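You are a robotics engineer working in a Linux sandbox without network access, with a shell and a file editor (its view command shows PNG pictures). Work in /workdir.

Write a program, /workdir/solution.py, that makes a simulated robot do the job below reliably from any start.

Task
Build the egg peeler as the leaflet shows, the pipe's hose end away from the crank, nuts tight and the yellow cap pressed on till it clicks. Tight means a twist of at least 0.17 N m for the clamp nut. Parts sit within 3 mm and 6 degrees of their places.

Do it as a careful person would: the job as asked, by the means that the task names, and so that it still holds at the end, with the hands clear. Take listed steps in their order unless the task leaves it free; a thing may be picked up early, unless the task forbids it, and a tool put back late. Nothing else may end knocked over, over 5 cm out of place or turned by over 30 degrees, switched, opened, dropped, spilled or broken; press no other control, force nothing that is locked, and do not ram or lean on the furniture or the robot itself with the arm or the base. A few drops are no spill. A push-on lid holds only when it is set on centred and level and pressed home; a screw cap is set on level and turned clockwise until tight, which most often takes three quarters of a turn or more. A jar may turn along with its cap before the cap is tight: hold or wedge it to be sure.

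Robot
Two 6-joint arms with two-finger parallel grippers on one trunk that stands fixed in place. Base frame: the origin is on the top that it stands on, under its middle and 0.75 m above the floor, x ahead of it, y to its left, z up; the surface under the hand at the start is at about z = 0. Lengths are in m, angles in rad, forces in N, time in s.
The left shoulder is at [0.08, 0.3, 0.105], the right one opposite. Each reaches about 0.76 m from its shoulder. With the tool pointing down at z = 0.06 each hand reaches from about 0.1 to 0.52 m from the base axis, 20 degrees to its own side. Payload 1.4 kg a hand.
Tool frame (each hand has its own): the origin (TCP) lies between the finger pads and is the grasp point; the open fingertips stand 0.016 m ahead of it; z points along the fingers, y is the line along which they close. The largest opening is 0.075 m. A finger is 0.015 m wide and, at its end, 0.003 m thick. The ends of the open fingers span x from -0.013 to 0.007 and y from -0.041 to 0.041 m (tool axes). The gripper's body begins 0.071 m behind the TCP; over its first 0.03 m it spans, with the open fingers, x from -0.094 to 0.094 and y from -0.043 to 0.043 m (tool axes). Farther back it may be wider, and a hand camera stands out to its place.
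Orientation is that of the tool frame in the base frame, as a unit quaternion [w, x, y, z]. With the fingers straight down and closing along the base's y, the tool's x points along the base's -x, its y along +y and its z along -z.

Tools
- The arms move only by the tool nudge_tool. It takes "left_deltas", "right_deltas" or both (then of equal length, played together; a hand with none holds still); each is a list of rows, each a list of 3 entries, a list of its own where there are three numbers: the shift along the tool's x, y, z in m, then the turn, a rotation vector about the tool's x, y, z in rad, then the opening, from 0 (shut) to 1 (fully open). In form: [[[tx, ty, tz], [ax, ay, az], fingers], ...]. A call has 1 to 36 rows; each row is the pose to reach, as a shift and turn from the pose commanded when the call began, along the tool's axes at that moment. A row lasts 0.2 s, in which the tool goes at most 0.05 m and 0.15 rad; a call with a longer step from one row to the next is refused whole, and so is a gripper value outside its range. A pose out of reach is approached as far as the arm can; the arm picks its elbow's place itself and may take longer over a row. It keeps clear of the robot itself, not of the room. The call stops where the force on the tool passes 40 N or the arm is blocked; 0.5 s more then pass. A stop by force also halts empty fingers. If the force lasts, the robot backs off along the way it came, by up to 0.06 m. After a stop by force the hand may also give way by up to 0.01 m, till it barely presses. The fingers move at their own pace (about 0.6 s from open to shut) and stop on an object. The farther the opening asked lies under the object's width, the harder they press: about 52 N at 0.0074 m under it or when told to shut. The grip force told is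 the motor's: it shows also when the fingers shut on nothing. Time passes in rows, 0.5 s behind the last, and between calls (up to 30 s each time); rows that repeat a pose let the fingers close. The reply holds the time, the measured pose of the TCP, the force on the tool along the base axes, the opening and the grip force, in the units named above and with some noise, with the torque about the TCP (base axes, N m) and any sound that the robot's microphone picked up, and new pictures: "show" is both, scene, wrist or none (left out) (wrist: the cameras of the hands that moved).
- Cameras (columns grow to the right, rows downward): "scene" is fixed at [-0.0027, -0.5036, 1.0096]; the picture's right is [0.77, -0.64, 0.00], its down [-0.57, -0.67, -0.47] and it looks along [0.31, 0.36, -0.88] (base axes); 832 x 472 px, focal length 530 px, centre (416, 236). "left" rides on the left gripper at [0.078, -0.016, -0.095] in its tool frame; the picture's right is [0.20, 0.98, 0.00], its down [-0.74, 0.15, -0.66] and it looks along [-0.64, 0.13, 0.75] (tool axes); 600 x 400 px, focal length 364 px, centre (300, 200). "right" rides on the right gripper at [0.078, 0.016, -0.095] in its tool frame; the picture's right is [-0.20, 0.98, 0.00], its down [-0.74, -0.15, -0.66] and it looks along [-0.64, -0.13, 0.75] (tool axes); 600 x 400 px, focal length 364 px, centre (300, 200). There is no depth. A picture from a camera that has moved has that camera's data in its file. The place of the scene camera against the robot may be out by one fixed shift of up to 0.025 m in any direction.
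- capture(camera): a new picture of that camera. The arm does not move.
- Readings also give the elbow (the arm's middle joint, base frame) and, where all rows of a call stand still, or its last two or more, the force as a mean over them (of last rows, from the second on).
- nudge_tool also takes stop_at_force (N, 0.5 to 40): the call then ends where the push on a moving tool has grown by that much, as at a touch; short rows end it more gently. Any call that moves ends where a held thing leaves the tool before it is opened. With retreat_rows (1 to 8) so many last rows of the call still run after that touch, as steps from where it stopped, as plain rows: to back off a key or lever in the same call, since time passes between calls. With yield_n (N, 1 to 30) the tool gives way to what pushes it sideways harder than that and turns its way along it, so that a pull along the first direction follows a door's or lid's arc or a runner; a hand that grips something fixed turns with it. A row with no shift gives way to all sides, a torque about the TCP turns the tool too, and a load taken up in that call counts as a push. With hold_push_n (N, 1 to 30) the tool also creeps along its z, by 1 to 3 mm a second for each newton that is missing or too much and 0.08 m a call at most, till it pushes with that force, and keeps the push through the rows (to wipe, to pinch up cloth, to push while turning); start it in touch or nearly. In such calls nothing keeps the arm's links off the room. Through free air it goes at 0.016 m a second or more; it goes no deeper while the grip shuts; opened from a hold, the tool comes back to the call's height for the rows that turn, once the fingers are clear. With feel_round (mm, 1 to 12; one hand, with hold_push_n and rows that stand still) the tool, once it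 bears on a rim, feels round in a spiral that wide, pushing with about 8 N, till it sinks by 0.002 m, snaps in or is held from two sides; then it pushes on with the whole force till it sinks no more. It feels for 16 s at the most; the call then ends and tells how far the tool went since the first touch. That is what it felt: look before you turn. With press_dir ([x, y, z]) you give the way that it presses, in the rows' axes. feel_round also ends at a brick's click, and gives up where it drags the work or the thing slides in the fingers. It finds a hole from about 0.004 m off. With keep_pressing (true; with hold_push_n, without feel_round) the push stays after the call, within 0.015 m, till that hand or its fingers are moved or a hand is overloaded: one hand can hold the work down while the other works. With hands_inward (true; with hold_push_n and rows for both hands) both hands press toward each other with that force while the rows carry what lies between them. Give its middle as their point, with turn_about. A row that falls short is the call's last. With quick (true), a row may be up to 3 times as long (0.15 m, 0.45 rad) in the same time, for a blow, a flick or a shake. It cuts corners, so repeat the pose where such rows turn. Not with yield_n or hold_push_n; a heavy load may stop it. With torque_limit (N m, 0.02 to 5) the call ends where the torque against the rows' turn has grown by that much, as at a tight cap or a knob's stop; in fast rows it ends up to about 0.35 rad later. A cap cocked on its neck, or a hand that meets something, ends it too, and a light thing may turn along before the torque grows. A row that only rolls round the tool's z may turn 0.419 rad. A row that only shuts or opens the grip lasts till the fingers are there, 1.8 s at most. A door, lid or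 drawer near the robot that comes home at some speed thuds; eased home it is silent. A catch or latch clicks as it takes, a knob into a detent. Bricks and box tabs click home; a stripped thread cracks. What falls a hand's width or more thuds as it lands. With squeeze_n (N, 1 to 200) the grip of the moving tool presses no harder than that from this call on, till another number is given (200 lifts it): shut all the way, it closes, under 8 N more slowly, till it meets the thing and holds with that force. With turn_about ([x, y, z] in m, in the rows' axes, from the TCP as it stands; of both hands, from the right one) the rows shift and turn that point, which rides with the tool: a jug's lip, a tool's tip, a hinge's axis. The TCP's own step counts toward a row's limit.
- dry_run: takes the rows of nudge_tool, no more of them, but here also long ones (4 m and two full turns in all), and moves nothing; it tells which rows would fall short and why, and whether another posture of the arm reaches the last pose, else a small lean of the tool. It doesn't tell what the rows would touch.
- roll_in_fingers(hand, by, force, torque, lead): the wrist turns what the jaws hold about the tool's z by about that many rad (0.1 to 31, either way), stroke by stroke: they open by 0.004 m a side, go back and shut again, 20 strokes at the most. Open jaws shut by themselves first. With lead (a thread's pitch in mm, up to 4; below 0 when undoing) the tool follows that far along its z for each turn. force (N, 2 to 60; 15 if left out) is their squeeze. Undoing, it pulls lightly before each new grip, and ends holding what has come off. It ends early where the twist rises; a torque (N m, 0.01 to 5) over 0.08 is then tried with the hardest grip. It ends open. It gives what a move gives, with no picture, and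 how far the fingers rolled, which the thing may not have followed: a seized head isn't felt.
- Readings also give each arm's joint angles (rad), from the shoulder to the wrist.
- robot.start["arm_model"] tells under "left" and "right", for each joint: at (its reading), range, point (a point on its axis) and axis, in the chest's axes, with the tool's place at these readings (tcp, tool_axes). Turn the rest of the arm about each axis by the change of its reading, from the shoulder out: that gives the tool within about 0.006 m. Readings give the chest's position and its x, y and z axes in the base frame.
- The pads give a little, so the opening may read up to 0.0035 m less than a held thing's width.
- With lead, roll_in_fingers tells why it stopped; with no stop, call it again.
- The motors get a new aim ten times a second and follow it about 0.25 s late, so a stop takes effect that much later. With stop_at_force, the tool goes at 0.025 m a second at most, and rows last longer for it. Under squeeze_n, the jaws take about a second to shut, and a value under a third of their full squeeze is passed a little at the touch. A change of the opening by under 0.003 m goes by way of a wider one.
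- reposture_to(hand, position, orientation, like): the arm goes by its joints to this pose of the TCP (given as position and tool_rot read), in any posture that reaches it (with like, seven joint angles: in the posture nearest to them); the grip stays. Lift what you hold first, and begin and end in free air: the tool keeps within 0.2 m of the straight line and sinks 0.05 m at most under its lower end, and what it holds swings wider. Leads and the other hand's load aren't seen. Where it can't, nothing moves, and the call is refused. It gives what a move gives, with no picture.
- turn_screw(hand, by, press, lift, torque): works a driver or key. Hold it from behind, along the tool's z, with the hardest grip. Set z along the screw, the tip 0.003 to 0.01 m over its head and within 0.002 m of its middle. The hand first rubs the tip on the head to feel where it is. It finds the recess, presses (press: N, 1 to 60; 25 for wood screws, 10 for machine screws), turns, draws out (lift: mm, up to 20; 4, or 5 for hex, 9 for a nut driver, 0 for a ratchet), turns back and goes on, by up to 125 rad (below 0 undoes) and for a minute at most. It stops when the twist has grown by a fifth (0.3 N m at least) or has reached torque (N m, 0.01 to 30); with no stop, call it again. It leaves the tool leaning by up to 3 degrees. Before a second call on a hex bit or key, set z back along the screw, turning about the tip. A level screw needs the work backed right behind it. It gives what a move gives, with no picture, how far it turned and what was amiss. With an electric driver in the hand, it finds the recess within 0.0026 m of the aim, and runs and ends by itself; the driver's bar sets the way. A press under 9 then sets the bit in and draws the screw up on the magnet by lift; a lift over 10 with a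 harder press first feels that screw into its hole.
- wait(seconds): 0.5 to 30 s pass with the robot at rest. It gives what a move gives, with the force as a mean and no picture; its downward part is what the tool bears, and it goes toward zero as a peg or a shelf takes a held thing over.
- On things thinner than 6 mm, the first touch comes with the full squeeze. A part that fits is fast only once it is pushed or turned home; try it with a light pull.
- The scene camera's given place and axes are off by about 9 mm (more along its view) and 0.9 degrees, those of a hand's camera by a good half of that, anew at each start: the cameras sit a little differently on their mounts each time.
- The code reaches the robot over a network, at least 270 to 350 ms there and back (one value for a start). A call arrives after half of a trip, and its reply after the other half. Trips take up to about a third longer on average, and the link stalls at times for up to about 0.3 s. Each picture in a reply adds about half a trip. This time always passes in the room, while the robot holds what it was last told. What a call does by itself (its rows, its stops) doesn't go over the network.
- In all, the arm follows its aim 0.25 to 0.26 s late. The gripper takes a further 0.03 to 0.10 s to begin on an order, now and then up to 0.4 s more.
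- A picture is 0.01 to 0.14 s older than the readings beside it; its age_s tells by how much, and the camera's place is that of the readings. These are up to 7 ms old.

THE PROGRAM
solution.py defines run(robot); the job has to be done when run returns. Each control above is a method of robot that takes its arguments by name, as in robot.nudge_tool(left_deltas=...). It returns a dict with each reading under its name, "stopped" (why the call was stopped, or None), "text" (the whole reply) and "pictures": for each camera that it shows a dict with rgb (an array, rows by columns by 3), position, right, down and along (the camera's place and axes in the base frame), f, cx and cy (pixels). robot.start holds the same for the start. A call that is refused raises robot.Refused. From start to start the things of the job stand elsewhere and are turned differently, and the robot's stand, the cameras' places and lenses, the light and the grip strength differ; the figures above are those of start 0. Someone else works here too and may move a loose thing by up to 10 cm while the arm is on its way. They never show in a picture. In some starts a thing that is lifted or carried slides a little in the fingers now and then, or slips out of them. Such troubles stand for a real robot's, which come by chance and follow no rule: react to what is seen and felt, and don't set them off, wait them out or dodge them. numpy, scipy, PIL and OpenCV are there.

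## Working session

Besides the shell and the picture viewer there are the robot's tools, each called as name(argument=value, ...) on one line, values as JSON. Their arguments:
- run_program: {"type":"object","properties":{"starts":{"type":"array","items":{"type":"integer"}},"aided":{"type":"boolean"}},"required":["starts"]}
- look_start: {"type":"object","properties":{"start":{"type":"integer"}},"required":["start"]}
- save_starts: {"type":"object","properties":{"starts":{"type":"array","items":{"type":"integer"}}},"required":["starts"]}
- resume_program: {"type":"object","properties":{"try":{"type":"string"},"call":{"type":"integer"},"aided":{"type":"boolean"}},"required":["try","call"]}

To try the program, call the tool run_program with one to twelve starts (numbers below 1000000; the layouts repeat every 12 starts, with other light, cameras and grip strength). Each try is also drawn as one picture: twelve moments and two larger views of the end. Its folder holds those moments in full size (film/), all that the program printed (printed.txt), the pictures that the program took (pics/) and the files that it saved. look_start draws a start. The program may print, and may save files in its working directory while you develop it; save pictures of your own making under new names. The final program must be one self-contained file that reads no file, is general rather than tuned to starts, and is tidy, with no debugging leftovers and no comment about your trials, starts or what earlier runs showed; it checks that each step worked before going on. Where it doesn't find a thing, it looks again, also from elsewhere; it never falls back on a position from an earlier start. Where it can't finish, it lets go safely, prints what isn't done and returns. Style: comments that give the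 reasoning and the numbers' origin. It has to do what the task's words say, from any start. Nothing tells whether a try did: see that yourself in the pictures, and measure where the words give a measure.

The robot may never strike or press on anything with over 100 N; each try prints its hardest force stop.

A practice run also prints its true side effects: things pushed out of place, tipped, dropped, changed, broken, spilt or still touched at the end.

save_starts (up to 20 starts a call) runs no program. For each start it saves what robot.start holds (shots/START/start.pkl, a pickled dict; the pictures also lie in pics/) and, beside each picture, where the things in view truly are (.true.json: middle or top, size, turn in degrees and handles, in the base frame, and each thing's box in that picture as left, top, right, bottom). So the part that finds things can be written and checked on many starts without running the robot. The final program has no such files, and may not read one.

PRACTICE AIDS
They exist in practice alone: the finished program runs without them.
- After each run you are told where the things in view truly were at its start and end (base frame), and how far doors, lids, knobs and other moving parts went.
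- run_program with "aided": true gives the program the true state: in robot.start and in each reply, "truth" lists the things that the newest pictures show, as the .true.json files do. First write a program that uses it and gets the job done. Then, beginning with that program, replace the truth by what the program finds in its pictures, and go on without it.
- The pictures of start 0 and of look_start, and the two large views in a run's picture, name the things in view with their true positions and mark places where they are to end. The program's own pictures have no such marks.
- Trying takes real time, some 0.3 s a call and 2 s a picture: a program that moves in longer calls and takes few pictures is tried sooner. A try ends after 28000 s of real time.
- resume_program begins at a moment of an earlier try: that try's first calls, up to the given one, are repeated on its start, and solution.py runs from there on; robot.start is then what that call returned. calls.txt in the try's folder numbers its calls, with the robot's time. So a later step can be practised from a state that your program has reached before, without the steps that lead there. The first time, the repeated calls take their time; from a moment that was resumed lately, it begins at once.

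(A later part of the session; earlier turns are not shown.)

```bash
cd /workdir; cat src/a_geom.py src/d_kin.py src/e_arm.py
```

```text
import copy
import itertools
from collections import namedtuple

import cv2
import numpy as np
from numpy.lib.stride_tricks import sliding_window_view
from scipy.linalg import block_diag
from scipy.optimize import linear_sum_assignment
from scipy.spatial import ConvexHull
from scipy.spatial.transform import Rotation

MM = 0.001
DEG = np.pi / 180
EX, EY, EZ = np.eye(3)
HANDS = ("left", "right")


# ---------------------------------------------------------------- poses

def unit(v):
    return v / np.linalg.norm(v, axis=-1, keepdims=True)


def rot(vector):
    return cv2.Rodrigues(np.asarray(vector, float))[0]


def rotvec(R):
    return Rotation.from_matrix(R).as_rotvec()


def pose(R=None, p=(0, 0, 0)):
    T = np.eye(4)
    if R is not None:
        T[:3, :3] = R
    T[:3, 3] = p
    return T


def shift(x=0.0, y=0.0, z=0.0):
    return pose(None, (x, y, z))


def turn(axis, angle):
    return pose(rot(np.asarray(axis, float) * angle))


def turns(axis, angles):
    """Poses turned about coordinate axis number `axis`, one for each angle."""
    angles = np.asarray(angles, float)
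    T = np.zeros(angles.shape + (4, 4)) + np.eye(4)
    i, j = (axis + 1) % 3, (axis + 2) % 3
    T[..., i, i] = T[..., j, j] = np.cos(angles)
    T[..., j, i], T[..., i, j] = np.sin(angles), -np.sin(angles)
    return T


def inv(T):
    return pose(T[:3, :3].T, -T[:3, :3].T @ T[:3, 3])


def apply(T, X):
    return np.asarray(X) @ T[:3, :3].T + T[:3, 3]


def nudged(T, step):
    """T shifted by step[:3] and turned about its own origin by step[3:], in outer axes."""
    return pose(rot(step[3:]) @ T[:3, :3], T[:3, 3] + step[:3])


def gap_between(A, B):
    """The step for which nudged(B, step) is A."""
    return np.r_[A[:3, 3] - B[:3, 3], rotvec(A[:3, :3] @ B[:3, :3].T)]


def heading(v):
    return np.arctan2(v[1], v[0])


def wrap(angle):
    return (angle + np.pi) % (2 * np.pi) - np.pi


def swing(a, b):
    """The smallest rotation that takes direction a to direction b."""
    a, b = unit(np.asarray(a, float)), unit(np.asarray(b, float))
    axis = np.cross(a, b)
    size = np.linalg.norm(axis)
    if size < 1e-9:
        return np.eye(3) if a @ b > 0 else rot(np.pi * across(a)[0])
    return rot(axis / size * np.arctan2(size, a @ b))


def thinned(rows, most):
    return rows[np.linspace(0, len(rows) - 1, min(len(rows), most)).astype(int)]


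def across(axis):
    """Two unit vectors square to the axis and to each other."""
    u = unit(np.cross(axis, EX if abs(axis[0]) < 0.8 else EY))
    return u, np.cross(axis, u)


# ---------------------------------------------------------------- solid models

class Solid:
    """A convex body: its bounding planes, its corners and points along its edges.
    `painted` tells whether it has the main colour of the thing that it belongs to."""

    def __init__(self, corners, painted):
        self.painted = painted
        self.corners = np.asarray(corners, float)
        planes = ConvexHull(self.corners).equations
        self.planes = planes[np.unique(np.round(planes, 5), axis=0, return_index=True)[1]]
        self.barrel = None
        self.edges = []

    def with_straight_edges(self):
        touches = np.abs(self.corners @ self.planes[:, :3].T + self.planes[:, 3]) < 1e-6
        for i, j in itertools.combinations(range(len(self.corners)), 2):
            if (touches[i] & touches[j]).sum() >= 2:
                self.edges.append(line_points(self.corners[i], self.corners[j]))
        return self


EDGE_STEP = 1.5 * MM


def line_points(a, b):
    n = max(1, int(np.linalg.norm(b - a) / EDGE_STEP))
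    s = (np.arange(n)[:, None] + 0.5) / n
    return np.c_[a + s * (b - a), np.tile(unit(b - a), (n, 1))]


def circle_points(centre, axis, radius, n=None):
    u, v = across(axis)
    n = n or max(16, int(2 * np.pi * radius / EDGE_STEP))
    a = 2 * np.pi * np.arange(n)[:, None] / n
    return np.c_[centre + radius * (np.cos(a) * u + np.sin(a) * v), np.cos(a) * v - np.sin(a) * u]


def hull(corners_mm, painted=True):
    return Solid(np.array(corners_mm, float) * MM, painted).with_straight_edges()


def box(xs, ys, zs, painted=True):
    return hull(list(itertools.product(xs, ys, zs)), painted)


def slab(xs, outline_yz):
    return hull([(x, y, z) for x in xs for y, z in outline_yz])


def rod(axis, through, radius, span, painted=True):
    """A cylinder along a coordinate axis; all lengths in mm."""
    ends = [(np.array(through, float) + axis * s) * MM for s in span]
    solid = Solid(np.vstack([circle_points(e, axis, radius * MM, 16)[:, :3] for e in ends]), painted)
    solid.edges = [circle_points(e, axis, radius * MM) for e in ends]
    solid.barrel = np.r_[ends[0], ends[1], radius * MM]
    return solid


def post(x, y, radius, zs, painted=True):
    return rod(EZ, (x, y, 0), radius, zs, painted)


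def bore(x, y, z, radius):
    """The rim of an upright hole: seen as an edge, but it hides nothing."""
    return circle_points(np.array([x, y, z]) * MM, EZ, radius * MM)


class Shape:
    """A union of solids, with the edges that a camera can see of it."""

    def __init__(self, solids, rims=()):
        self.solids = solids
        self.planes = np.vstack([s.planes for s in solids])
        self.first = np.cumsum([0] + [len(s.planes) for s in solids[:-1]])
        self.corners = np.vstack([s.corners for s in solids])
        self.radius = np.linalg.norm(self.corners - self.corners.mean(0), axis=1).max()
        self.barrels = [s.barrel for s in solids if s.barrel is not None]
        edges = np.vstack([e for s in solids for e in s.edges])
        self.edges = np.vstack([edges[self._creased(edges)], *rims])
        self.body = self._body_points()

    def _body_points(self):
        """Two dozen points spread through the parts that have the main colour."""
        chance = np.random.default_rng(0)
        painted = [s for s in self.solids if s.painted]
        sizes = np.array([ConvexHull(s.corners).area for s in painted])
        picks = [painted[k].corners for k in chance.choice(len(painted), 24, p=sizes / sizes.sum())]
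        return np.array([0.25 * c.mean(0) + 0.75 * chance.dirichlet(np.full(len(c), 1 / len(c))) @ c
                         for c in picks])

    def _creased(self, edges):
        """Where solids join flush there is no edge: the body fills half a turn around it."""
        X, t = edges[:, :3], edges[:, 3:]
        u = unit(np.cross(t, [0.31, 0.57, 0.76]))
        v = np.cross(t, u)
        filled = np.mean([self.depth(X + 0.6 * MM * (np.cos(a) * u + np.sin(a) * v)) > 0
                          for a in np.arange(24) * np.pi / 12], axis=0)
        return (filled < 0.44) | ((filled > 0.6) & (filled < 0.9))

    def depth(self, X):
        """How far points lie inside the shape; below zero, about how far outside."""
        out = X @ self.planes[:, :3].T + self.planes[:, 3]
        return -np.maximum.reduceat(out, self.first, axis=1).min(axis=1)

    def outline(self, eye):
        """Edge points and their directions, with the sides of the cylinders as seen from eye."""
        lines = [self.edges]
        for barrel in self.barrels:
            a, b, radius = barrel[:3], barrel[3:6], barrel[6]
            axis = unit(b - a)
            to_eye = (eye - a) - axis * ((eye - a) @ axis)
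            far = np.linalg.norm(to_eye)
            if far > 1.05 * radius:
                near = to_eye / far
                side = np.cross(axis, near) * np.sqrt(1 - (radius / far) ** 2)
                for sign in (-1, 1):
                    rim = radius * (near * radius / far + sign * side)
                    lines.append(line_points(a + rim, b + rim))
        return np.vstack(lines)

    def hides(self, X, eye, grow=-0.25 * MM):
        """Whether the shape, grown by so much, lies between the points and the eye."""
        normals = self.planes[:, :3].astype(np.float32)
        start = X.astype(np.float32) @ normals.T + (self.planes[:, 3] - grow).astype(np.float32)
        rate = (eye - X).astype(np.float32) @ normals.T
        rate[np.abs(rate) < 1e-9] = 1e-9
        t = -start / rate
        enter = np.maximum.reduceat(np.where(rate < 0, t, 0), self.first, axis=1)
        leave = np.minimum.reduceat(np.where(rate > 0, t, 1), self.first, axis=1)
        return (np.maximum(enter, 0) < np.minimum(leave, 1)).any(axis=1)


class Group:
    """Shapes at fixed poses, which can be fitted to a picture as one."""

    def __init__(self, members):
        self.members = [(shape, T, inv(T)) for shape, T in members]

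    def outline(self, eye):
        parts = [(shape.outline(apply(back, eye)), T) for shape, T, back in self.members]
        return np.vstack([np.c_[apply(T, e[:, :3]), e[:, 3:] @ T[:3, :3].T] for e, T in parts])

    def hides(self, X, eye):
        return np.any([shape.hides(apply(back, X), apply(back, eye)) for shape, _, back in self.members], axis=0)


# ---------------------------------------------------------------- kinematics

# Link lengths and joint ranges as robot.start["arm_model"] gives them. The six joints are
# counted here as azimuth, shoulder, elbow, wrist pitch, wrist yaw and roll, with signs chosen
# so that both arms share one formula.
SIDE = {"left": 1, "right": -1}
BASE = {hand: np.array([0.06, 0.3 * side, 0.0]) for hand, side in SIDE.items()}
SHOULDER_OUT, SHOULDER_UP = 0.02, 0.1049
UPPER_ARM = 0.264
FOREARM, FOREARM_BEND = np.hypot(0.06, 0.245), -np.arctan2(0.06, 0.245)
WRIST_LINK = 0.074
WRIST_IN_TOOL = np.array([-0.044, 0.0, -0.1663])
JOINT_LOW = np.array([-2.58, -1.535, 0.035, -1.535, -1.535, -2.059])
JOINT_HIGH = np.array([2.58, 2.059, 3.054, 1.535, 1.535, 2.059])


def skeleton(hand, q):
    """Shoulder, elbow, wrist pitch joint and wrist centre for joint angles q (..., 6)."""
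    slopes = np.cumsum(q[..., 1:4], axis=-1) + [0, FOREARM_BEND, 0]
    lengths = np.array([UPPER_ARM, FOREARM, WRIST_LINK])
    none = np.zeros_like(slopes[..., :1])
    out = SHOULDER_OUT + np.cumsum(np.concatenate([none, lengths * np.sin(slopes)], -1), -1)
    up = SHOULDER_UP + np.cumsum(np.concatenate([none, lengths * np.cos(slopes)], -1), -1)
    return BASE[hand] + np.stack([out * np.cos(q[..., :1]), out * np.sin(q[..., :1]), up], -1)


def tool_pose(hand, q):
    T = (turns(2, q[..., 0]) @ turns(1, q[..., 1:4].sum(-1))
         @ turns(0, q[..., 4]) @ turns(2, q[..., 5]))
    T[..., :3, 3] = skeleton(hand, q)[..., 3, :] - T[..., :3, :3] @ WRIST_IN_TOOL
    return T


def bend_arm(azimuth, out, up, pitch, yaw, roll):
    """Joint angles that put the wrist centre so far out and up; NaN where it is too far."""
    out = out - SHOULDER_OUT - WRIST_LINK * np.sin(pitch)
    up = up - SHOULDER_UP - WRIST_LINK * np.cos(pitch)
    cosine = (out ** 2 + up ** 2 - UPPER_ARM ** 2 - FOREARM ** 2) / (2 * UPPER_ARM * FOREARM)
    bend = np.arccos(np.where(np.abs(cosine) < 1, cosine, np.nan))
    shoulder = np.arctan2(out, up) - np.arctan2(FOREARM * np.sin(bend),
                                                UPPER_ARM + FOREARM * np.cos(bend))
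    elbow = bend - FOREARM_BEND
    return np.stack([azimuth, shoulder, elbow, pitch - shoulder - elbow, yaw, roll], -1)


def joint_angles(hand, T):
    wrist = T[..., :3, 3] + T[..., :3, :3] @ WRIST_IN_TOOL - BASE[hand]
    azimuth = np.arctan2(wrist[..., 1], wrist[..., 0])
    R = turns(2, -azimuth) @ T
    return bend_arm(azimuth, np.hypot(wrist[..., 0], wrist[..., 1]), wrist[..., 2],
                    np.arctan2(R[..., 0, 2], R[..., 2, 2]) % (2 * np.pi),
                    -np.arcsin(np.clip(R[..., 1, 2], -1, 1)), np.arctan2(R[..., 1, 0], R[..., 1, 1]))


def joint_room(q):
    """How far the joint nearest to its limit is from it; below zero, out of reach."""
    return np.nan_to_num(np.minimum(q - JOINT_LOW, JOINT_HIGH - q).min(-1), nan=-1.0)


def ease(q):
    """How far (rad) a posture is from the joints' ends and from a straight elbow."""
    return np.minimum(joint_room(q), np.nan_to_num(q[..., 2] + FOREARM_BEND) - 0.3)


def camera_mount(hand):
    """The hand camera in the tool frame, as the robot's data sheet gives it."""
    s = -SIDE[hand]
    axes = [[-0.2030 * s, -0.7383, -0.6431], [0.9792, -0.1530 * s, -0.1335 * s], [0, -0.6569, 0.7540]]
    return pose(Rotation.from_matrix(axes).as_matrix(), (0.078, 0.016 * s, -0.095))


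# ---------------------------------------------------------------- one arm and its calibration

def sag(hand, q):
    """How far the joints give under the arm's weight, unseen by the motors. The masses (kg) are
    estimates; the give (degrees per N m) was fitted to camera measurements along with them."""
    shoulder, elbow, pitch, wrist = np.moveaxis(skeleton(hand, q), -2, 0)
    T = tool_pose(hand, q)
    gripper = T[..., :3, 3] + T[..., :3, :3] @ np.array([-0.04, 0, -0.11])
    masses = [((shoulder + elbow) / 2, 1.0), ((elbow + pitch) / 2, 1.0), (wrist, 0.6), (gripper, 0.9)]
    outward = turns(2, q[..., 0])[..., :3, 0]
    moments = [sum(mass * ((X - joint) * outward).sum(-1) for X, mass in masses[k:])
               for k, joint in enumerate((shoulder, elbow, pitch))]
    twist = np.cross(gripper - wrist, -0.9 * EZ)
    yaw_axis = (turns(2, q[..., 0]) @ turns(1, q[..., 1:4].sum(-1)))[..., :3, 0]
    moments += [(twist * yaw_axis).sum(-1), (twist * T[..., :3, 2]).sum(-1)]
    return np.stack([0 * moments[0], *moments], -1) * 9.8 * DEG * np.array([0, 0.08, 0.07, 0.24, 1.18, 2.7])


# What is calibrated for each arm, and how much it is expected to be off: the zeros of the six
# joints, the camera's mount (shift and turn), and the shift and tilt of the arm's foot.
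ERROR_SPREAD = np.r_[np.array([0.5, 0.4, 0.4, 3, 2.2, 3]) * DEG, [0.5 * MM] * 3, [0.25 * DEG] * 3,
                     [2.5 * MM] * 3, [0.35 * DEG] * 2]
FOOT_TILT = np.array([0, -1.2 * DEG])  # the part of that tilt which every calibration finds
STIFFNESS = np.array([80, 80, 80, 10, 10, 10])  # N m per rad: a joint's torque over its lag behind the aim


class Arm:
    """The state of one arm. `joints` and `aim` are in the motors' terms, which are some degrees
    off; `true_tool` and `joints_for` translate between those and true poses."""

    def __init__(self, hand, start):
        self.hand = hand
        self.read(start)
        self.aim = self.reading  # where the tool is meant to be
        self.order = self.reading  # what the robot has been told to that end
        self.unsure = False  # whether a stop or a push may have left the robot's own aim off that
        self.first_joints = self.joints
        self.measured_mount = camera_mount(hand)
        self.set_errors(np.zeros(len(ERROR_SPREAD)))
        self.opening = 1.0
        self.load = None  # the thing in the fingers
        self.hold = None  # its pose in the tool frame
        self.width = 0.0  # the opening at which they closed on it
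        self.spare = 0.0  # how much wider they can open there
        self.taken_at = None  # the tool's pose when they closed
        self.setbacks = []  # tool poses at which something did not work

    def read(self, reply):
        w, x, y, z = reply[self.hand + "_tool_rot"]
        R = Rotation.from_quat([x, y, z, w]).as_matrix()
        picture = reply.get("pictures", {}).get(self.hand)
        if picture is not None:  # the camera's axes are told with one more digit than the tool's
            axes = np.transpose([picture["right"], picture["down"], picture["along"]])
            R = Rotation.from_matrix(axes).as_matrix() @ camera_mount(self.hand)[:3, :3].T
        self.reading = pose(R, reply[self.hand + "_position"])
        self.joints = joint_angles(self.hand, self.reading)
        self.motors = reply[self.hand + "_joint angles"]
        self.gap = reply[self.hand + "_finger_gap"]
        self.force = np.array(reply[self.hand + "_contact_force"])
        self.torque = np.array(reply[self.hand + "_wrist_torque"])

    def set_errors(self, errors):
        self.errors = errors
        errors = errors * ERROR_SPREAD
        self.zeros = errors[:6]
        self.mount = nudged(self.measured_mount, errors[6:12])
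        self.foot = pose(rot(np.r_[FOOT_TILT + errors[15:], 0]))
        # The readings are true, within millimetres, for the TCP in its starting posture.
        off = tool_pose(self.hand, self.first_joints) - self.true_tool(self.first_joints)
        self.foot[:3, 3] = off[:3, 3] + errors[12:15]

    def true_tool(self, q):
        return self.foot @ tool_pose(self.hand, q + self.zeros + sag(self.hand, q))

    def joints_for(self, T):
        q = joint_angles(self.hand, inv(self.foot) @ T) - self.zeros
        return q - sag(self.hand, q)

    def lead(self, q, force, point):
        """How far the joints' aims have to be from the postures q for a point of the tool to push
        with that force. Just aiming beyond it would also push sideways, as the wrist is soft."""
        X = tool_pose(self.hand, q[..., None, :] + 1e-3 * np.eye(7, 6)) @ np.r_[point, 1]
        return (X[..., :6, :3] - X[..., 6:, :3]) @ force / 1e-3 / STIFFNESS

    def orders(self, aims):
        """What to tell the robot for the tool to get to these poses; it doesn't know of the load."""
        if not (self.load and self.load.kind.weight):
            return aims
        q = joint_angles(self.hand, aims)
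        return tool_pose(self.hand, q + self.lead(q, self.load.kind.weight * EZ, self.hold[:3, 3]))

    def ease(self, q):
        """The joints' ends hold both for what the motors count and for where the joints truly
        stand; the latter may use 0.02 of the 0.035 rad that the stated ranges keep in hand."""
        return np.minimum(ease(q), ease(joint_angles(self.hand, self.true_tool(q))) + 0.02)

    @property
    def tool(self):
        return self.true_tool(self.joints)

    def reluctance(self, tools):
        """A cost for poses within some 3 cm and 15 degrees of one that has failed, or under it."""
        cost = np.zeros(len(tools))
        for T in self.setbacks:
            scale = np.array([[0.37, 0.37, 0.37, size] for size in (0.03, 0.03, 0.15)])
            apart = (((tools - T)[:, :3] / scale) ** 2).sum((1, 2))
            cost += 5 * np.exp(-apart)
        return cost

    @property
    def grips(self):
        """Whether shut fingers have anything between them; the thinnest part is 3.8 mm."""
        return self.gap > 1.2 * MM

    def held(self, view):
        """The load as something that hides part of a view."""
        return [(self.load.shape, view.tool @ self.hold)] if self.load else []

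    def load_points(self):
        return None if self.load is None else apply(self.hold, self.load.shape.edges[::4, :3])


Sighting = namedtuple("Sighting", "arm joints seen weight")


def sighting(view, match):
    """The frame as one picture shows it."""
    # 0.4 mm and 0.12 degrees are what the model of the arm leaves unexplained.
    variance = np.linalg.inv(match.certainty + leeway(30, 30, 6, 10)) \
        + np.linalg.inv(leeway(0.4, 0.4, 0.12, 0.12))
    weight = np.linalg.cholesky(np.linalg.inv(variance)).T
    return Sighting(view.arm, view.joints, inv(view.pose) @ match.pose, weight)


def calibrate(arms, sightings):
    """Find the arms' errors with which all sightings agree on where the frame stands, flat on the
    table, and return that place. Weights fall with the residual, so that a wrong sighting
    does little harm."""
    joints, seen, weights = (np.array([getattr(s, name) for s in sightings])
                             for name in ("joints", "seen", "weight"))
    n = len(ERROR_SPREAD) * len(arms)

    def frame_poses(x):
        found = np.zeros_like(seen)
        for arm, errors in zip(arms, np.split(x[:n], len(arms))):
            arm.set_errors(errors)
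            own = np.array([s.arm is arm for s in sightings])
            found[own] = arm.true_tool(joints[own]) @ arm.mount @ seen[own]
        return found

    def residuals(x):
        found = frame_poses(x)
        off = np.c_[found[:, :3, 3] - [*x[n:n + 2] * MM, 0], rotvec(found[:, :3, :3] @ rot(-EZ * x[-1] * DEG))]
        return np.r_[(weights @ off[..., None]).ravel(), x[:n]]

    x = np.concatenate([arm.errors for arm in arms])
    first = frame_poses(x)[0]
    x = np.r_[x, first[:2, 3] / MM, heading(first[:, 0]) / DEG]
    for round_ in range(7):
        r = residuals(x)
        if round_ < 2:
            J = np.transpose([(residuals(x + 0.01 * e) - r) / 0.01 for e in np.eye(len(x))])
        worst = np.linalg.norm(r[:-n].reshape(-1, 6), axis=1)
        w = np.r_[np.repeat(1 / (1 + (worst / 4) ** 2 * (round_ > 0)), 6), np.ones(n)]
        x = x - np.linalg.solve((J.T * w) @ J, (J.T * w) @ r)
    frame_poses(x)
    return shift(*x[-3:-1] * MM) @ turn(EZ, x[-1] * DEG)
```

```bash
cd /workdir; cat src/h_motion.py src/j_hands.py
```

```text
# ---------------------------------------------------------------- moving the arms

class Trouble(Exception):
    """A step did not work out; the job looks again and decides what to do about it."""


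class Missing(Trouble):
    """A thing is not where it was thought to be."""

    def __init__(self, thing):
        super().__init__(f"the {thing.kind.name} is not where it was")
        self.thing = thing


class Awkward(Trouble):
    """No grasp has been found that gets a thing to its seat."""

    def __init__(self, thing):
        super().__init__(f"no hand can take the {thing.kind.name}")
        self.thing = thing


ROW_SHIFT, ROW_TURN, MOST_ROWS = 0.047, 0.142, 36  # just inside the limits of nudge_tool
LIFTED = np.array([0, -0.25, 1.55, 1.35, 0, 0])  # a posture with the hand high over everything


def strides(tools):
    """The lengths of the steps along a path of poses, in rows at full speed."""
    moved = np.linalg.norm(np.diff(tools[..., :3, 3], axis=-2), axis=-1)
    cosine = ((tools[..., 1:, :3, :3] * tools[..., :-1, :3, :3]).sum((-1, -2)) - 1) / 2
    return np.maximum(moved / ROW_SHIFT, np.arccos(np.clip(cosine, -1, 1)) / ROW_TURN)


def through(postures, n):
    """A path with n steps from each posture (along the second last axis) to the next."""
    legs = np.linspace(postures[..., :-1, :], postures[..., 1:, :], n, endpoint=False, axis=-2)
    return np.concatenate([legs.reshape(*postures.shape[:-2], -1, 6), postures[..., -1:, :]], axis=-2)


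def straight(A, B, n=12):
    step = gap_between(B, A)
    return np.array([nudged(A, s * step) for s in np.linspace(0, 1, n + 1)])


def paced(hand, path, pace, rows=None):
    """Rows along a path of postures that start and end gently and peak at `pace` of full speed."""
    if not np.isfinite(path).all():
        raise Trouble("a pose is out of reach")
    along = np.r_[0, np.cumsum(strides(tool_pose(hand, path)) + 1e-9)]
    rows = rows or int(1.45 * along[-1] / pace) + 2
    speed = np.r_[np.sin(np.pi * (np.arange(rows) + 0.5) / rows) ** 0.75, 0]  # a last row to come to rest
    at = along[-1] * np.cumsum(speed) / speed.sum()
    return tool_pose(hand, np.transpose([np.interp(at, along, angles) for angles in path.T]))


def ways_up(q):
    """Postures over q, from q itself to ones that clear everything. An arm that points far
    inward may also have to swing forward, as drawing it back brings the hand to the mast."""
    high = LIFTED + q * [1, 0, 0, 0, 0, 1]
    ways = [(0, 0, 0), (0, 0.1, 0), (0, 0.22, 0), (0, 0.4, 0), (0.2, 0.08, 0), (0.5, 0.1, 0), (1, 0, 0)]
    ways += [(0, 0.15, 0.15), (0, 0.25, 0.4), (0, 0.45, 0.3)] * bool(abs(q[0]) > 1)
    return np.array([q + share * (high - q) - [ahead * np.sign(q[0]), back, 0, 0, 0, 0] for share, back, ahead in ways])


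def deltas(rows):
    """The arguments that tell the robot to take each arm through its poses."""
    return {arm.hand + "_deltas": [[T[:3, 3].tolist(), rotvec(T[:3, :3]).tolist(), arm.opening]
                                   for T in inv(arm.order) @ arm.orders(poses)] for arm, poses in rows.items()}


class Rig:
    """The robot's controls. Poses handed to it are true poses; see Arm."""

    def __init__(self, robot):
        self.robot = robot
        self.arms = [Arm(hand, robot.start) for hand in HANDS]
        self.stopped = ""  # why the last move was cut short
        self.heard = ""  # the sounds since this was last emptied

    def nudge(self, **arguments):
        try:
            reply = self.robot.nudge_tool(**arguments)
        except self.robot.Refused as refusal:
            raise Trouble(f"a move was refused: {refusal}") from None
        for arm in self.arms:
            arm.read(reply)
        self.pictures = reply.get("pictures")
        self.heard += reply.get("heard") or ""
        return reply

    def play(self, rows, show="none", **options):
        """Run rows, given per arm as poses in the motors' terms; tell whether all went through."""
        length = max(len(poses) for poses in rows.values())
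        for first in range(0, length, MOST_ROWS):
            part = {arm: poses[np.minimum(np.arange(first, min(first + MOST_ROWS, length)), len(poses) - 1)]
                    for arm, poses in rows.items()}
            reply = self.nudge(show=show, **deltas(part), **options)
            short = [arm for arm in rows if any(key.startswith(arm.hand + " hand out of reach") for key in reply)]
            self.stopped = reply["stopped"] or "out of reach" * bool(short)
            for arm, poses in part.items():
                arm.aim, arm.order = poses[-1], arm.orders(poses[-1])
                if reply["stopped"] or arm in short:  # then the robot aims at about where it is
                    arm.aim, arm.order, arm.unsure = arm.reading, arm.reading, True
            if self.stopped:
                return False
        return True

    def can_reach(self, arm, q):
        """Whether the robot would let the arm go on to this posture; it has limits of its own."""
        path = tool_pose(arm.hand, np.linspace(joint_angles(arm.hand, arm.aim), q, 7)[1:])
        return "fall short" not in self.robot.dry_run(**deltas({arm: path}))["text"]

    def renew_aim(self, arm):
        """Make the robot's aim the one that is counted with here. Only for free air, and for
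        postures from which the robot has no cause to change to another."""
        x, y, z, w = Rotation.from_matrix(arm.order[:3, :3]).as_quat().tolist()
        try:
            arm.read(self.robot.reposture_to(hand=arm.hand, position=arm.order[:3, 3].tolist(),
                                             orientation=[w, x, y, z], like=arm.motors))
        except self.robot.Refused:
            return
        arm.unsure = False

    def led(self, arm, tools, keep):
        """Postures for a path that begins at the tool, and ends with a share of the lead that the
        aim has over it. What friction adds to that lead is chance, the rest of it lasts."""
        path = arm.joints_for(tools)
        if joint_room(path[1:]).min() < -0.02:
            arm.setbacks.append(tools[-1])
            raise Trouble("a pose is out of reach")
        return path + np.linspace(1, keep, len(path))[:, None] * (joint_angles(arm.hand, arm.aim) - path[0])

    def glide(self, arm, T, pace=0.3, keep=0.5, **options):
        return self.play({arm: paced(arm.hand, self.led(arm, straight(arm.tool, T), keep), pace)}, **options)

    def aim_at(self, arm, q, pace):
        arm.unsure = True
        return self.play({arm: paced(arm.hand, np.array([joint_angles(arm.hand, arm.aim), q]), pace)})

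    def push(self, arm, T, force, place=None):
        """With the tool held up at T, the load is to push with that force at its middle or at a place."""
        q, point = arm.joints_for(T), arm.hold[:3, 3] if place is None else apply(inv(T), place)
        return self.aim_at(arm, q + arm.lead(q, force, point), 0.18)

    def relax(self, arm):
        """Bring the aim back to the hand, so that it presses on nothing."""
        self.aim_at(arm, arm.joints, 0.3)

    def settle(self, arm, T, within):
        """Reach T closely: the joints' friction leaves each move about a millimetre off."""
        for _ in range(4):
            off = gap_between(T, arm.tool)
            if np.linalg.norm(off[:3]) < within and np.linalg.norm(off[3:]) < 12 * within:
                return
            if not self.glide(arm, T) or np.linalg.norm(arm.force) > 12:
                break
        if np.linalg.norm(gap_between(T, arm.tool)[:3]) > 3.5 * MM:
            note("   settle", gap_between(T, arm.tool) * U, arm.joints * 10, arm.force, arm.torque * 10, self.stopped[:90])
            arm.setbacks.append(T)
            raise Trouble("the hand does not get where it should")

    def route(self, arm, goal, relief):
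        """The cheapest of some ways through the air, by its length and by how close it passes."""
        start = joint_angles(arm.hand, arm.aim)
        paths = through(np.array([[start, a, b, goal] for a in ways_up(start) for b in ways_up(goal)]), 12)
        paths = paths[joint_room(paths[:, 2:-2]).min(1) > min(0.01, joint_room(start), joint_room(goal)) - 1e-6]
        tools = arm.true_tool(paths)
        steps = strides(tools)
        load = arm.load_points()
        near, wide = (clearance(relief, tools, arm.gap, widen, load) for widen in (1, 9))
        allowed = np.minimum(near[:, [0, -1]].min(1, keepdims=True), 0) - 1.5 * MM
        # A load may slide down on the way, and small things may lie where none is known.
        low = np.minimum(wide - 0.015 * bool(arm.load), tools[..., 2, 3] - 0.06)
        risk = np.clip(0.025 - low, 0, 0.04) + 2 * np.maximum(crowding(arm.hand, paths), 0)
        cost = (steps * (1 + 150 * (risk[:, 1:] + risk[:, :-1]))).sum(1) + 1e4 * (near < allowed).any(1)
        if cost.min() >= 1e4:
            arm.setbacks.append(arm.true_tool(goal))
            raise Trouble("there is no clear way")
        return paths[cost.argmin()]

    def travel(self, goals):
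        """Move arms through the air; each has a goal posture and a relief to keep clear of."""
        rows = {arm: paced(arm.hand, self.route(arm, *goal), 0.75 if arm.load else 0.95)
                for arm, goal in goals.items()}
        if not self.play(rows):
            for arm, (q, _) in goals.items():
                arm.setbacks.append(arm.true_tool(q))
            raise Trouble("a move was cut short: " + self.stopped)
        for arm, (q, _) in goals.items():
            lag = np.linalg.norm((arm.aim - arm.reading)[:3, 3])
            if (arm.unsure or lag > 2.5 * MM) and arm.ease(q) > 0.05:
                self.renew_aim(arm)

    def grip(self, arm, gap):
        arm.opening = float(np.clip(gap / FULL_GAP, 0, 1))
        self.play({arm: arm.aim[None]})

    def looks(self, arms):
        self.play({arm: arm.aim[None] for arm in arms}, show="wrist")
        return [View(self.pictures[arm.hand], arm, arm.joints, arm.gap) for arm in arms]

    def look(self, arm):
        return self.looks([arm])[0]


# ---------------------------------------------------------------- the leaflet

class Step:
    """A kind of part goes on a seat (mm, in the frame). It first meets what guides it `entry` mm
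    higher, is lowered as far as `release`, and lies at `rest` when the fingers have left it."""

    def __init__(self, kind, place, entry, release=0, rest=0):
        self.kind, self.seat = kind, shift(*np.array(place) * MM)
        self.entry, self.release, self.rest = entry * MM, release * MM, rest * MM


MIDDLE = sum(PIERS) / 2
STAGES = [[Step(PAN, (MIDDLE, 0, 30), 66)],
          [Step(BLOCK, (x, 0, 63), 50) for x in PIERS],
          [Step(DRIVE, (MIDDLE, -ROLLER_Y, 62.5), 18)],
          [Step(IDLER, (MIDDLE, ROLLER_Y, 62.5), 18, 11)],  # no finger fits between the rollers
          [Step(CLAMP, (x, 0, 96), 24) for x in PIERS],
          [Step(NUT, (x, y * STUD_Y, 93), 14, 6, 6) for x in PIERS for y in BOTH],  # it rests on the thread
          [Step(GUARD, (MIDDLE, y * GUARD_Y, 81.3), 22) for y in BOTH],
          [Step(SPACER, (*SPINDLE_XY, 61), 58)],
          [Step(WHEEL, (*SPINDLE_XY, 84), 32)],
          [Step(CAP, (*SPINDLE_XY, 104), 10, 2.5)],  # it meets its catch there
          [Step(PIPE, (MIDDLE, 0, 132), 14)]]


# ---------------------------------------------------------------- taking parts and putting them down

# The fingers come square to a part with what its pinch has to spare; at a cost, with half of it.
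# Where they can't get square to it they come at a slant, and tip it into line as they close.
Approach = namedtuple("Approach", "slant spare cost")
APPROACHES = [Approach(shift(z=8 * MM) @ turn(EX, angle * DEG) @ shift(z=-8 * MM), spare, cost) for angle, spare, cost
              in ((0, 1, 0), (0, 0.5, 2), (-14, 1.7, 2.5), (14, 1.7, 2.5), (-26, 2.2, 4), (26, 2.2, 4))]

# One carry of a part: `grasp` is the tool's pose in the part's frame, and `stop` the place on
# the table where it is to be put down for another grasp, or None if it goes to its seat.
Carry = namedtuple("Carry", "cost arm grasp approach width spare stop")


def leaning_poses(kind, T):
    """Poses in which a part leans by 24 degrees on its lower edge, and falls back to T when let
    go (the spacer, the tallest, tips over at 40). So a part that lies on its side can be stood
    up without tilting the hand by 45 degrees, at which its body would meet the table."""
    found = []
    for angle in np.arange(0, 360, 45) * DEG:
        U = nudged(T, np.r_[0, 0, 0, 24 * DEG * np.cos(angle), 24 * DEG * np.sin(angle), 0])
        found.append(shift(z=apply(T, kind.shape.corners)[:, 2].min() - apply(U, kind.shape.corners)[:, 2].min()) @ U)
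    return found


class Hands(Lookout):

    def __init__(self, robot):
        super().__init__(robot)
        self.regrasps = 0  # since a part was last fitted; each makes the next dearer

    def taking_costs(self, kind, T, reliefs, approach=APPROACHES[0]):
        """[arm, grasp, symmetry], for a part that lies at T."""
        grasps = GRASPS[kind]
        tools, gaps = grasps.tools @ approach.slant, grasps.width + approach.spare * grasps.spare
        pegged = self.scene.ground(T[:2, 3]) > 0  # on a tray's pegs and holders a part can't tip into line
        cost = approach.cost + 3 * (pegged and approach.spare > 1)
        return cost + np.array([grasp_costs(arm, T, tools, gaps, relief, 0.012)
                                for arm, relief in zip(self.arms, reliefs)])

    def seating_costs(self, arm, step, tools, widths, relief, lenient=False):
        goal, rise = self.scene.frame.pose @ shift(z=step.release) @ step.seat, step.entry - step.release + 5 * MM
        return 1.5 * grasp_costs(arm, goal, tools, widths + 4 * MM, relief, rise, lenient)

    def stops(self, kind, relief, rest):
        """Poses, well spread, in which a part can rest free on the table or on a tray: most of them
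        within easy reach of both arms, and some of each alone. The table is only known to reach
        as far to the sides as the arms' feet and the trays."""
        sides = [-0.35, 0.35] + [tray.place[1] + 0.15 * side for tray in self.scene.of(TRAY) for side in BOTH]
        poses = headings_of(kind, rest, 0.2 * kind.radius)
        reach = np.array([np.linalg.norm(CELLS - BASE[hand], axis=1) for hand in HANDS])
        cramped = np.maximum(0.22 - reach.min(0), 0) + np.maximum(0.19 - np.linalg.norm(CELLS, axis=1), 0)
        wishes = [np.abs(reach.max(0) - 0.37)] * max(3, 14 // len(poses)) + list(np.abs(reach - 0.3) + 0.1 * reach[::-1])
        found = []
        for T in poses:
            X = CELLS[:, None] + apply(T, thinned(kind.shape.edges, 120)[:, :3])
            ground = relief.under(X).min(1)
            free = (relief.under(X, 14).max(1) < ground + 0.5 * MM) & (ground < 9 * MM)
            free &= (X[..., 1].min(1) > min(sides)) & (X[..., 1].max(1) < max(sides)) & (X[..., 0].min(1) > 0.02)
            for wish in wishes:
                if free.any():
                    k = np.where(free, wish + 2 * cramped, np.inf).argmin()
                    found.append(shift(*CELLS[k, :2], ground[k]) @ T)
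                    free &= np.linalg.norm(CELLS - CELLS[k], axis=1) > 0.07
        return found

    def detours(self, thing):
        """Stops for a thing, and for each the number of the one in whose pose it comes to rest."""
        kind, relief = thing.kind, self.relief(None, [thing])
        stops = self.stops(kind, relief, kind.rests[0])
        ends = list(range(len(stops)))
        if thing.pose[2, 2] < 0.5:
            for end in ends[:3]:
                leaning = leaning_poses(kind, stops[end])
                stops, ends = stops + leaning, ends + [end] * len(leaning)
            stops += self.stops(kind, relief, kind.rest_like(thing.pose))[::2]
            ends += range(len(ends), len(stops))
        return stops, ends

    def plan(self, thing, step, detours=True):
        """The first carry of the cheapest way to get a thing to its seat. Where no grasp suits
        both ends, that way leads over one or two stops on the table."""
        grasps, reliefs = GRASPS[thing.kind], [self.relief(arm, [thing]) for arm in self.arms]
        onward = np.array([self.seating_costs(arm, step, grasps.tools, grasps.width, relief).min(1)
                           for arm, relief in zip(self.arms, reliefs)])
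        take = self.taking_costs(thing.kind, thing.pose, reliefs)[None]
        if (take[0].min(2) + onward).min() > onward.min() + 3:
            take = np.array([self.taking_costs(thing.kind, thing.pose, reliefs, way) for way in APPROACHES])
        first = take.min((0, 3)) + grasps.cost
        stops, via, regrasp = [], np.zeros(onward.shape, int), 3.5 + 1.5 * self.regrasps
        if detours and (first + onward).min() > first.min() + regrasp + (grasps.cost + onward).min() + 1:
            stops, ends = self.detours(thing)
            there = np.array([self.taking_costs(thing.kind, T, reliefs).min(2) for T in stops])
            for _ in range(2 * bool(stops)):
                from_stop = regrasp + (there[ends] + grasps.cost + onward).min((1, 2))
                ways = np.concatenate([onward[None], there + from_stop[:, None, None]])
                via, onward = np.where(ways.argmin(0) > 0, ways.argmin(0), via), ways.min(0)
        a, k = np.unravel_index((first + onward).argmin(), first.shape)
        way, symmetry = np.unravel_index(take[:, a, k].argmin(), take[:, a, k].shape)
        return Carry(first[a, k] + onward[a, k], self.arms[a], grasps.tools[k, symmetry] @ APPROACHES[way].slant,
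                     APPROACHES[way], grasps.width[k], grasps.spare[k], [None, *stops][via[a, k]])

    def over(self, arm, T, height):
        """The posture that has the tool so much over T. Where the wrist can't keep it upright, or
        the hand would near its own arm, that height is made by leaning the whole arm back."""
        limit = max(crowding(arm.hand, arm.joints_for(T)) + MM, -4 * MM)
        for share in (1, 0.75, 0.5, 0.25, 0):
            q = arm.joints_for(shift(z=share * height) @ T)
            if arm.ease(q) > 0.03 and not crowding(arm.hand, q) > limit:
                break
        return q - [0, (1 - share) * height / np.linalg.norm((T[:3, 3] - BASE[arm.hand])[:2]), 0, 0, 0, 0]

    def rise(self, arm, height):
        path = through(np.array([arm.joints, self.over(arm, arm.tool, height / 2), self.over(arm, arm.tool, height)]), 4)
        return self.play({arm: paced(arm.hand, path, 0.3)})

    def headroom(self, arm, T, gaps):
        """How far the tool has to be over T for the hand, at these openings, and its load to clear all that is near."""
        lowest = clearance(self.relief(), np.array([T] * len(gaps)), np.array(gaps), 6, arm.load_points()).min()
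        return np.clip(0.01 - lowest, 0.03, 0.09)

    def descend(self, arm, T, height):
        """Come down from so much over T, lined up before the fingers get between things."""
        for level in [height - 5 * MM] + [0.02] * bool(height > 0.04):
            self.settle(arm, arm.true_tool(self.over(arm, T, level)), 1.8 * MM)
        self.glide(arm, T)
        self.settle(arm, T, 1.4 * MM)

    def sink(self, arm, T, stride):
        """Go straight down toward T by strides, till the hand is there or something holds it up;
        tell which. The arm gives by about 2 mm a newton, so a stride also bounds the push."""
        height = arm.tool[2, 3] - T[2, 3]
        while height > 0:
            height = height - stride if height > 1.3 * stride else 0
            if not self.glide(arm, shift(z=height) @ T, 0.12, keep=0) or arm.tool[2, 3] - T[2, 3] > height + 4.5 * MM:
                return False
        return True

    def inspect(self, thing, arm, reach):
        """Look at a studied part past the fingers, which takes out the arm's errors in this posture,
        and tell how well (0 to 1) it is seen to be still in its place."""
        match = self.scene.refit(self.look(arm), thing, reach, leeway(4, 2, 0.1, 0.3))
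        T = thing.kind.lengthwise_as(match.pose, thing.pose, thing.place)
        note(" see", thing.kind.name, arm.hand, match.score, match.share, gap_between(T, thing.pose) * U, gap_between(match.pose, T)[:3] / MM)
        moved = np.linalg.norm(T[:3, 3] - thing.place)
        if match.share < 0.12:
            return 1.0
        if match.score > 0.3 and moved < 9 * MM:
            thing.pose = T
        return match.score * (moved < 5.5 * MM)

    def approach(self, thing, step):
        """Study a part, hover over it, and settle on a carry that the robot can make."""
        self.study(thing, self.plan(thing, step, False).arm)
        arm, doubted = None, False
        for _ in range(14):
            carry = self.plan(thing, step)
            T = thing.pose @ carry.grasp
            if not np.isfinite(carry.cost):
                if thing.kind.spin is None:
                    break
                thing.pose = thing.pose @ turn(thing.kind.spin, 6.5 * DEG)  # for grasps between those tried
            elif carry.arm is not arm:
                arm = carry.arm
                arm.opening = 1.0
                self.go(arm, self.over(arm, T, 0.075))
                if self.inspect(thing, arm, 0.008) < 0.4 and not doubted:
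                    self.study(thing, arm)
                    arm, doubted = None, True
            else:
                arm.opening = min((carry.width + carry.approach.spare * carry.spare) / FULL_GAP, 1)
                if self.can_reach(arm, arm.joints_for(T)):
                    return carry
                arm.setbacks.append(T)
        raise Awkward(thing)

    def pick(self, thing, step):
        carry = self.approach(thing, step)
        arm = carry.arm
        note("PICK", thing.kind.name, arm.hand, carry.cost, thing.place / MM, carry.grasp[:3, 3] / MM, (thing.pose @ carry.grasp)[:3, 2] * 10, carry.stop is not None and carry.stop[:3, 3] / MM)
        self.grip(arm, arm.opening * FULL_GAP)  # up here, the fingers sweep nothing along as they narrow
        height = min(self.headroom(arm, thing.pose @ carry.grasp, [arm.gap]), 0.07)
        self.go(arm, self.over(arm, thing.pose @ carry.grasp, height))
        if self.inspect(thing, arm, 0.004) < 0.2:
            raise Trouble(f"the {thing.kind.name} has moved")
        T = thing.pose @ carry.grasp
        self.descend(arm, T, height)
        self.grip(arm, 0)
        note(" gap", arm.gap / MM, carry.width / MM, "off", gap_between(arm.tool, T) * U)
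        if not (arm.grips and -2 * MM < carry.width - arm.gap < 4 * MM):  # the pads give by up to 3.5 mm
            arm.setbacks.append(T)
            self.let_go(arm)
            raise Trouble(f"the fingers missed the {thing.kind.name}")
        arm.load, arm.width, arm.spare, arm.taken_at, thing.held = thing, arm.gap, carry.spare, arm.tool, True
        slip = gap_between(inv(arm.tool) @ T, np.eye(4)) * [1, 0, 1, 0, 1, 0]  # the pads take out the rest
        arm.hold = nudged(np.eye(4), slip) @ carry.approach.slant @ inv(carry.grasp)
        self.lift_clear(arm)
        return carry

    def lift_clear(self, arm):
        """Go straight up till the hand and its load are off all pegs, studs and slots."""
        self.rise(arm, self.headroom(arm, arm.tool, [arm.gap] if arm.load else np.linspace(arm.gap, FULL_GAP, 5)))

    def let_go(self, arm):
        """Open, by no more than there is room for, and go up."""
        self.relax(arm)
        wide = arm.gap + max(1.3 * arm.spare, 6 * MM)
        roomy = clearance(self.relief(), arm.tool[None], wide, 1)[0] > 0
        if arm.load:
            arm.load.pose, arm.load.held, arm.load = arm.tool @ arm.hold, False, None
        self.grip(arm, wide if roomy else arm.gap + 6 * MM)
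        self.lift_clear(arm)

    def fit_load(self, view):
        """Find the held part in the picture. The pads centre it and set it square to them, but
        it may have slid down between them, and pivoted about the line on which they close."""
        arm = view.arm
        if not arm.grips:
            raise Trouble(f"the {arm.load.kind.name} has slipped out")
        kind, y = arm.load.kind, view.tool[:3, 1]
        level = unit(np.cross(y, EZ))
        axes = block_diag(view.tool[:3, :3], np.c_[level, y, np.cross(level, y)])
        pivot = 4 if kind.radius > 0.03 else 1.5  # a small part has no lever to be turned by
        yaw = 1.5 if kind.radius > 0.055 else 0.05  # only in a large one do pictures tell more than the pads
        prior = axes @ np.diag(1 / np.r_[np.array([3, 0.4, 2]) * MM, np.array([0.03, pivot, yaw]) * DEG] ** 2) @ axes.T
        hiders = self.scene.hiders(view, view.tool @ arm.hold, kind.radius, self.scene.of(TRAY))
        down = -view.tool[2, :3] * [1, 0, 1]
        best = best_worth = None
        for drop, angle in itertools.product(np.arange(0, 31, 5) * MM, np.array([0, -9, 9, -19, 19, -30, 30]) * DEG):
            T = view.tool @ turn(EY, angle) @ shift(*drop * down) @ arm.hold
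            match = fit(view, kind.shape, T, prior, (9, 6, 4, 2.5, 1.5, 0.8), hiders)
            worth = match.score * ramp(match.share, 0.05, 0.2) - 0.07 * bool(drop) - 0.12 * bool(angle)
            if best is None:
                best, best_worth = match, match.score
            elif worth > best_worth:
                best, best_worth = match, worth
            if best_worth > 0.5:
                break
        hold = kind.nearest(inv(view.tool) @ best.pose, arm.hold)
        kept = kind.lengthwise_as(hold, arm.hold, 7 * MM * EZ)
        note("  load", best.score, best.share, gap_between(kept, arm.hold) * U, gap_between(hold, kept)[:3] / MM)
        if best.score > 0.3:  # one end seen at a slant tells less than the study did, unless the part has slid
            sagged = np.linalg.norm(apply(inv(kept), np.zeros(3)) - apply(inv(arm.hold), np.zeros(3)))
            arm.hold = hold if sagged > 4.5 * MM or kind.apart(hold, kept) > 14 * MM else kept

    def set_down(self, arm, stop):
        """Stand the load on the table: at that stop, or else where it suits the way it is held."""
        thing, relief = arm.load, self.relief(arm)
        self.regrasps += 1
        for height in (0.05, 0.014):
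            T = self.cheapest(arm, [stop], relief)
            if T is None:
                T = self.cheapest(arm, self.detours(thing)[0], relief)
            if T is None:
                return self.put_back(arm)
            stop = T @ arm.hold
            self.go(arm, self.over(arm, T, height))
            self.fit_load(self.look(arm))
        T = thing.kind.nearest(stop, arm.tool @ arm.hold) @ inv(arm.hold)
        self.settle(arm, shift(z=8 * MM) @ T, 2.5 * MM)
        self.sink(arm, shift(z=-2.5 * MM) @ T, 6 * MM)
        note("SET", thing.kind.name, stop[:3, 3] / MM, gap_between(arm.tool, T) * U, self.stopped[:60])
        self.let_go(arm)
        thing.pose = self.scene.at_rest(thing.kind, stop)

    def put_back(self, arm):
        """Lower a load that sits askew in the fingers where it came from, till it touches."""
        note("PUT BACK")
        self.go(arm, self.over(arm, arm.taken_at, 0.06))
        self.sink(arm, arm.taken_at, 7 * MM)
        self.let_go(arm)

    def cheapest(self, arm, places, relief):
        """The best tool pose that has the load at one of the places, if there is any."""
        tools = (GRASPS[arm.load.kind].symmetries @ inv(arm.hold))[None]
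        options = [(cost, T @ tool) for T in places for cost, tool in
                   zip(grasp_costs(arm, T, tools, np.array([arm.width + 6 * MM]), relief, 0.015, True)[0], tools[0])]
        cost, T = min(options, key=lambda option: option[0], default=(np.inf, None))
        return T if np.isfinite(cost) else None
```

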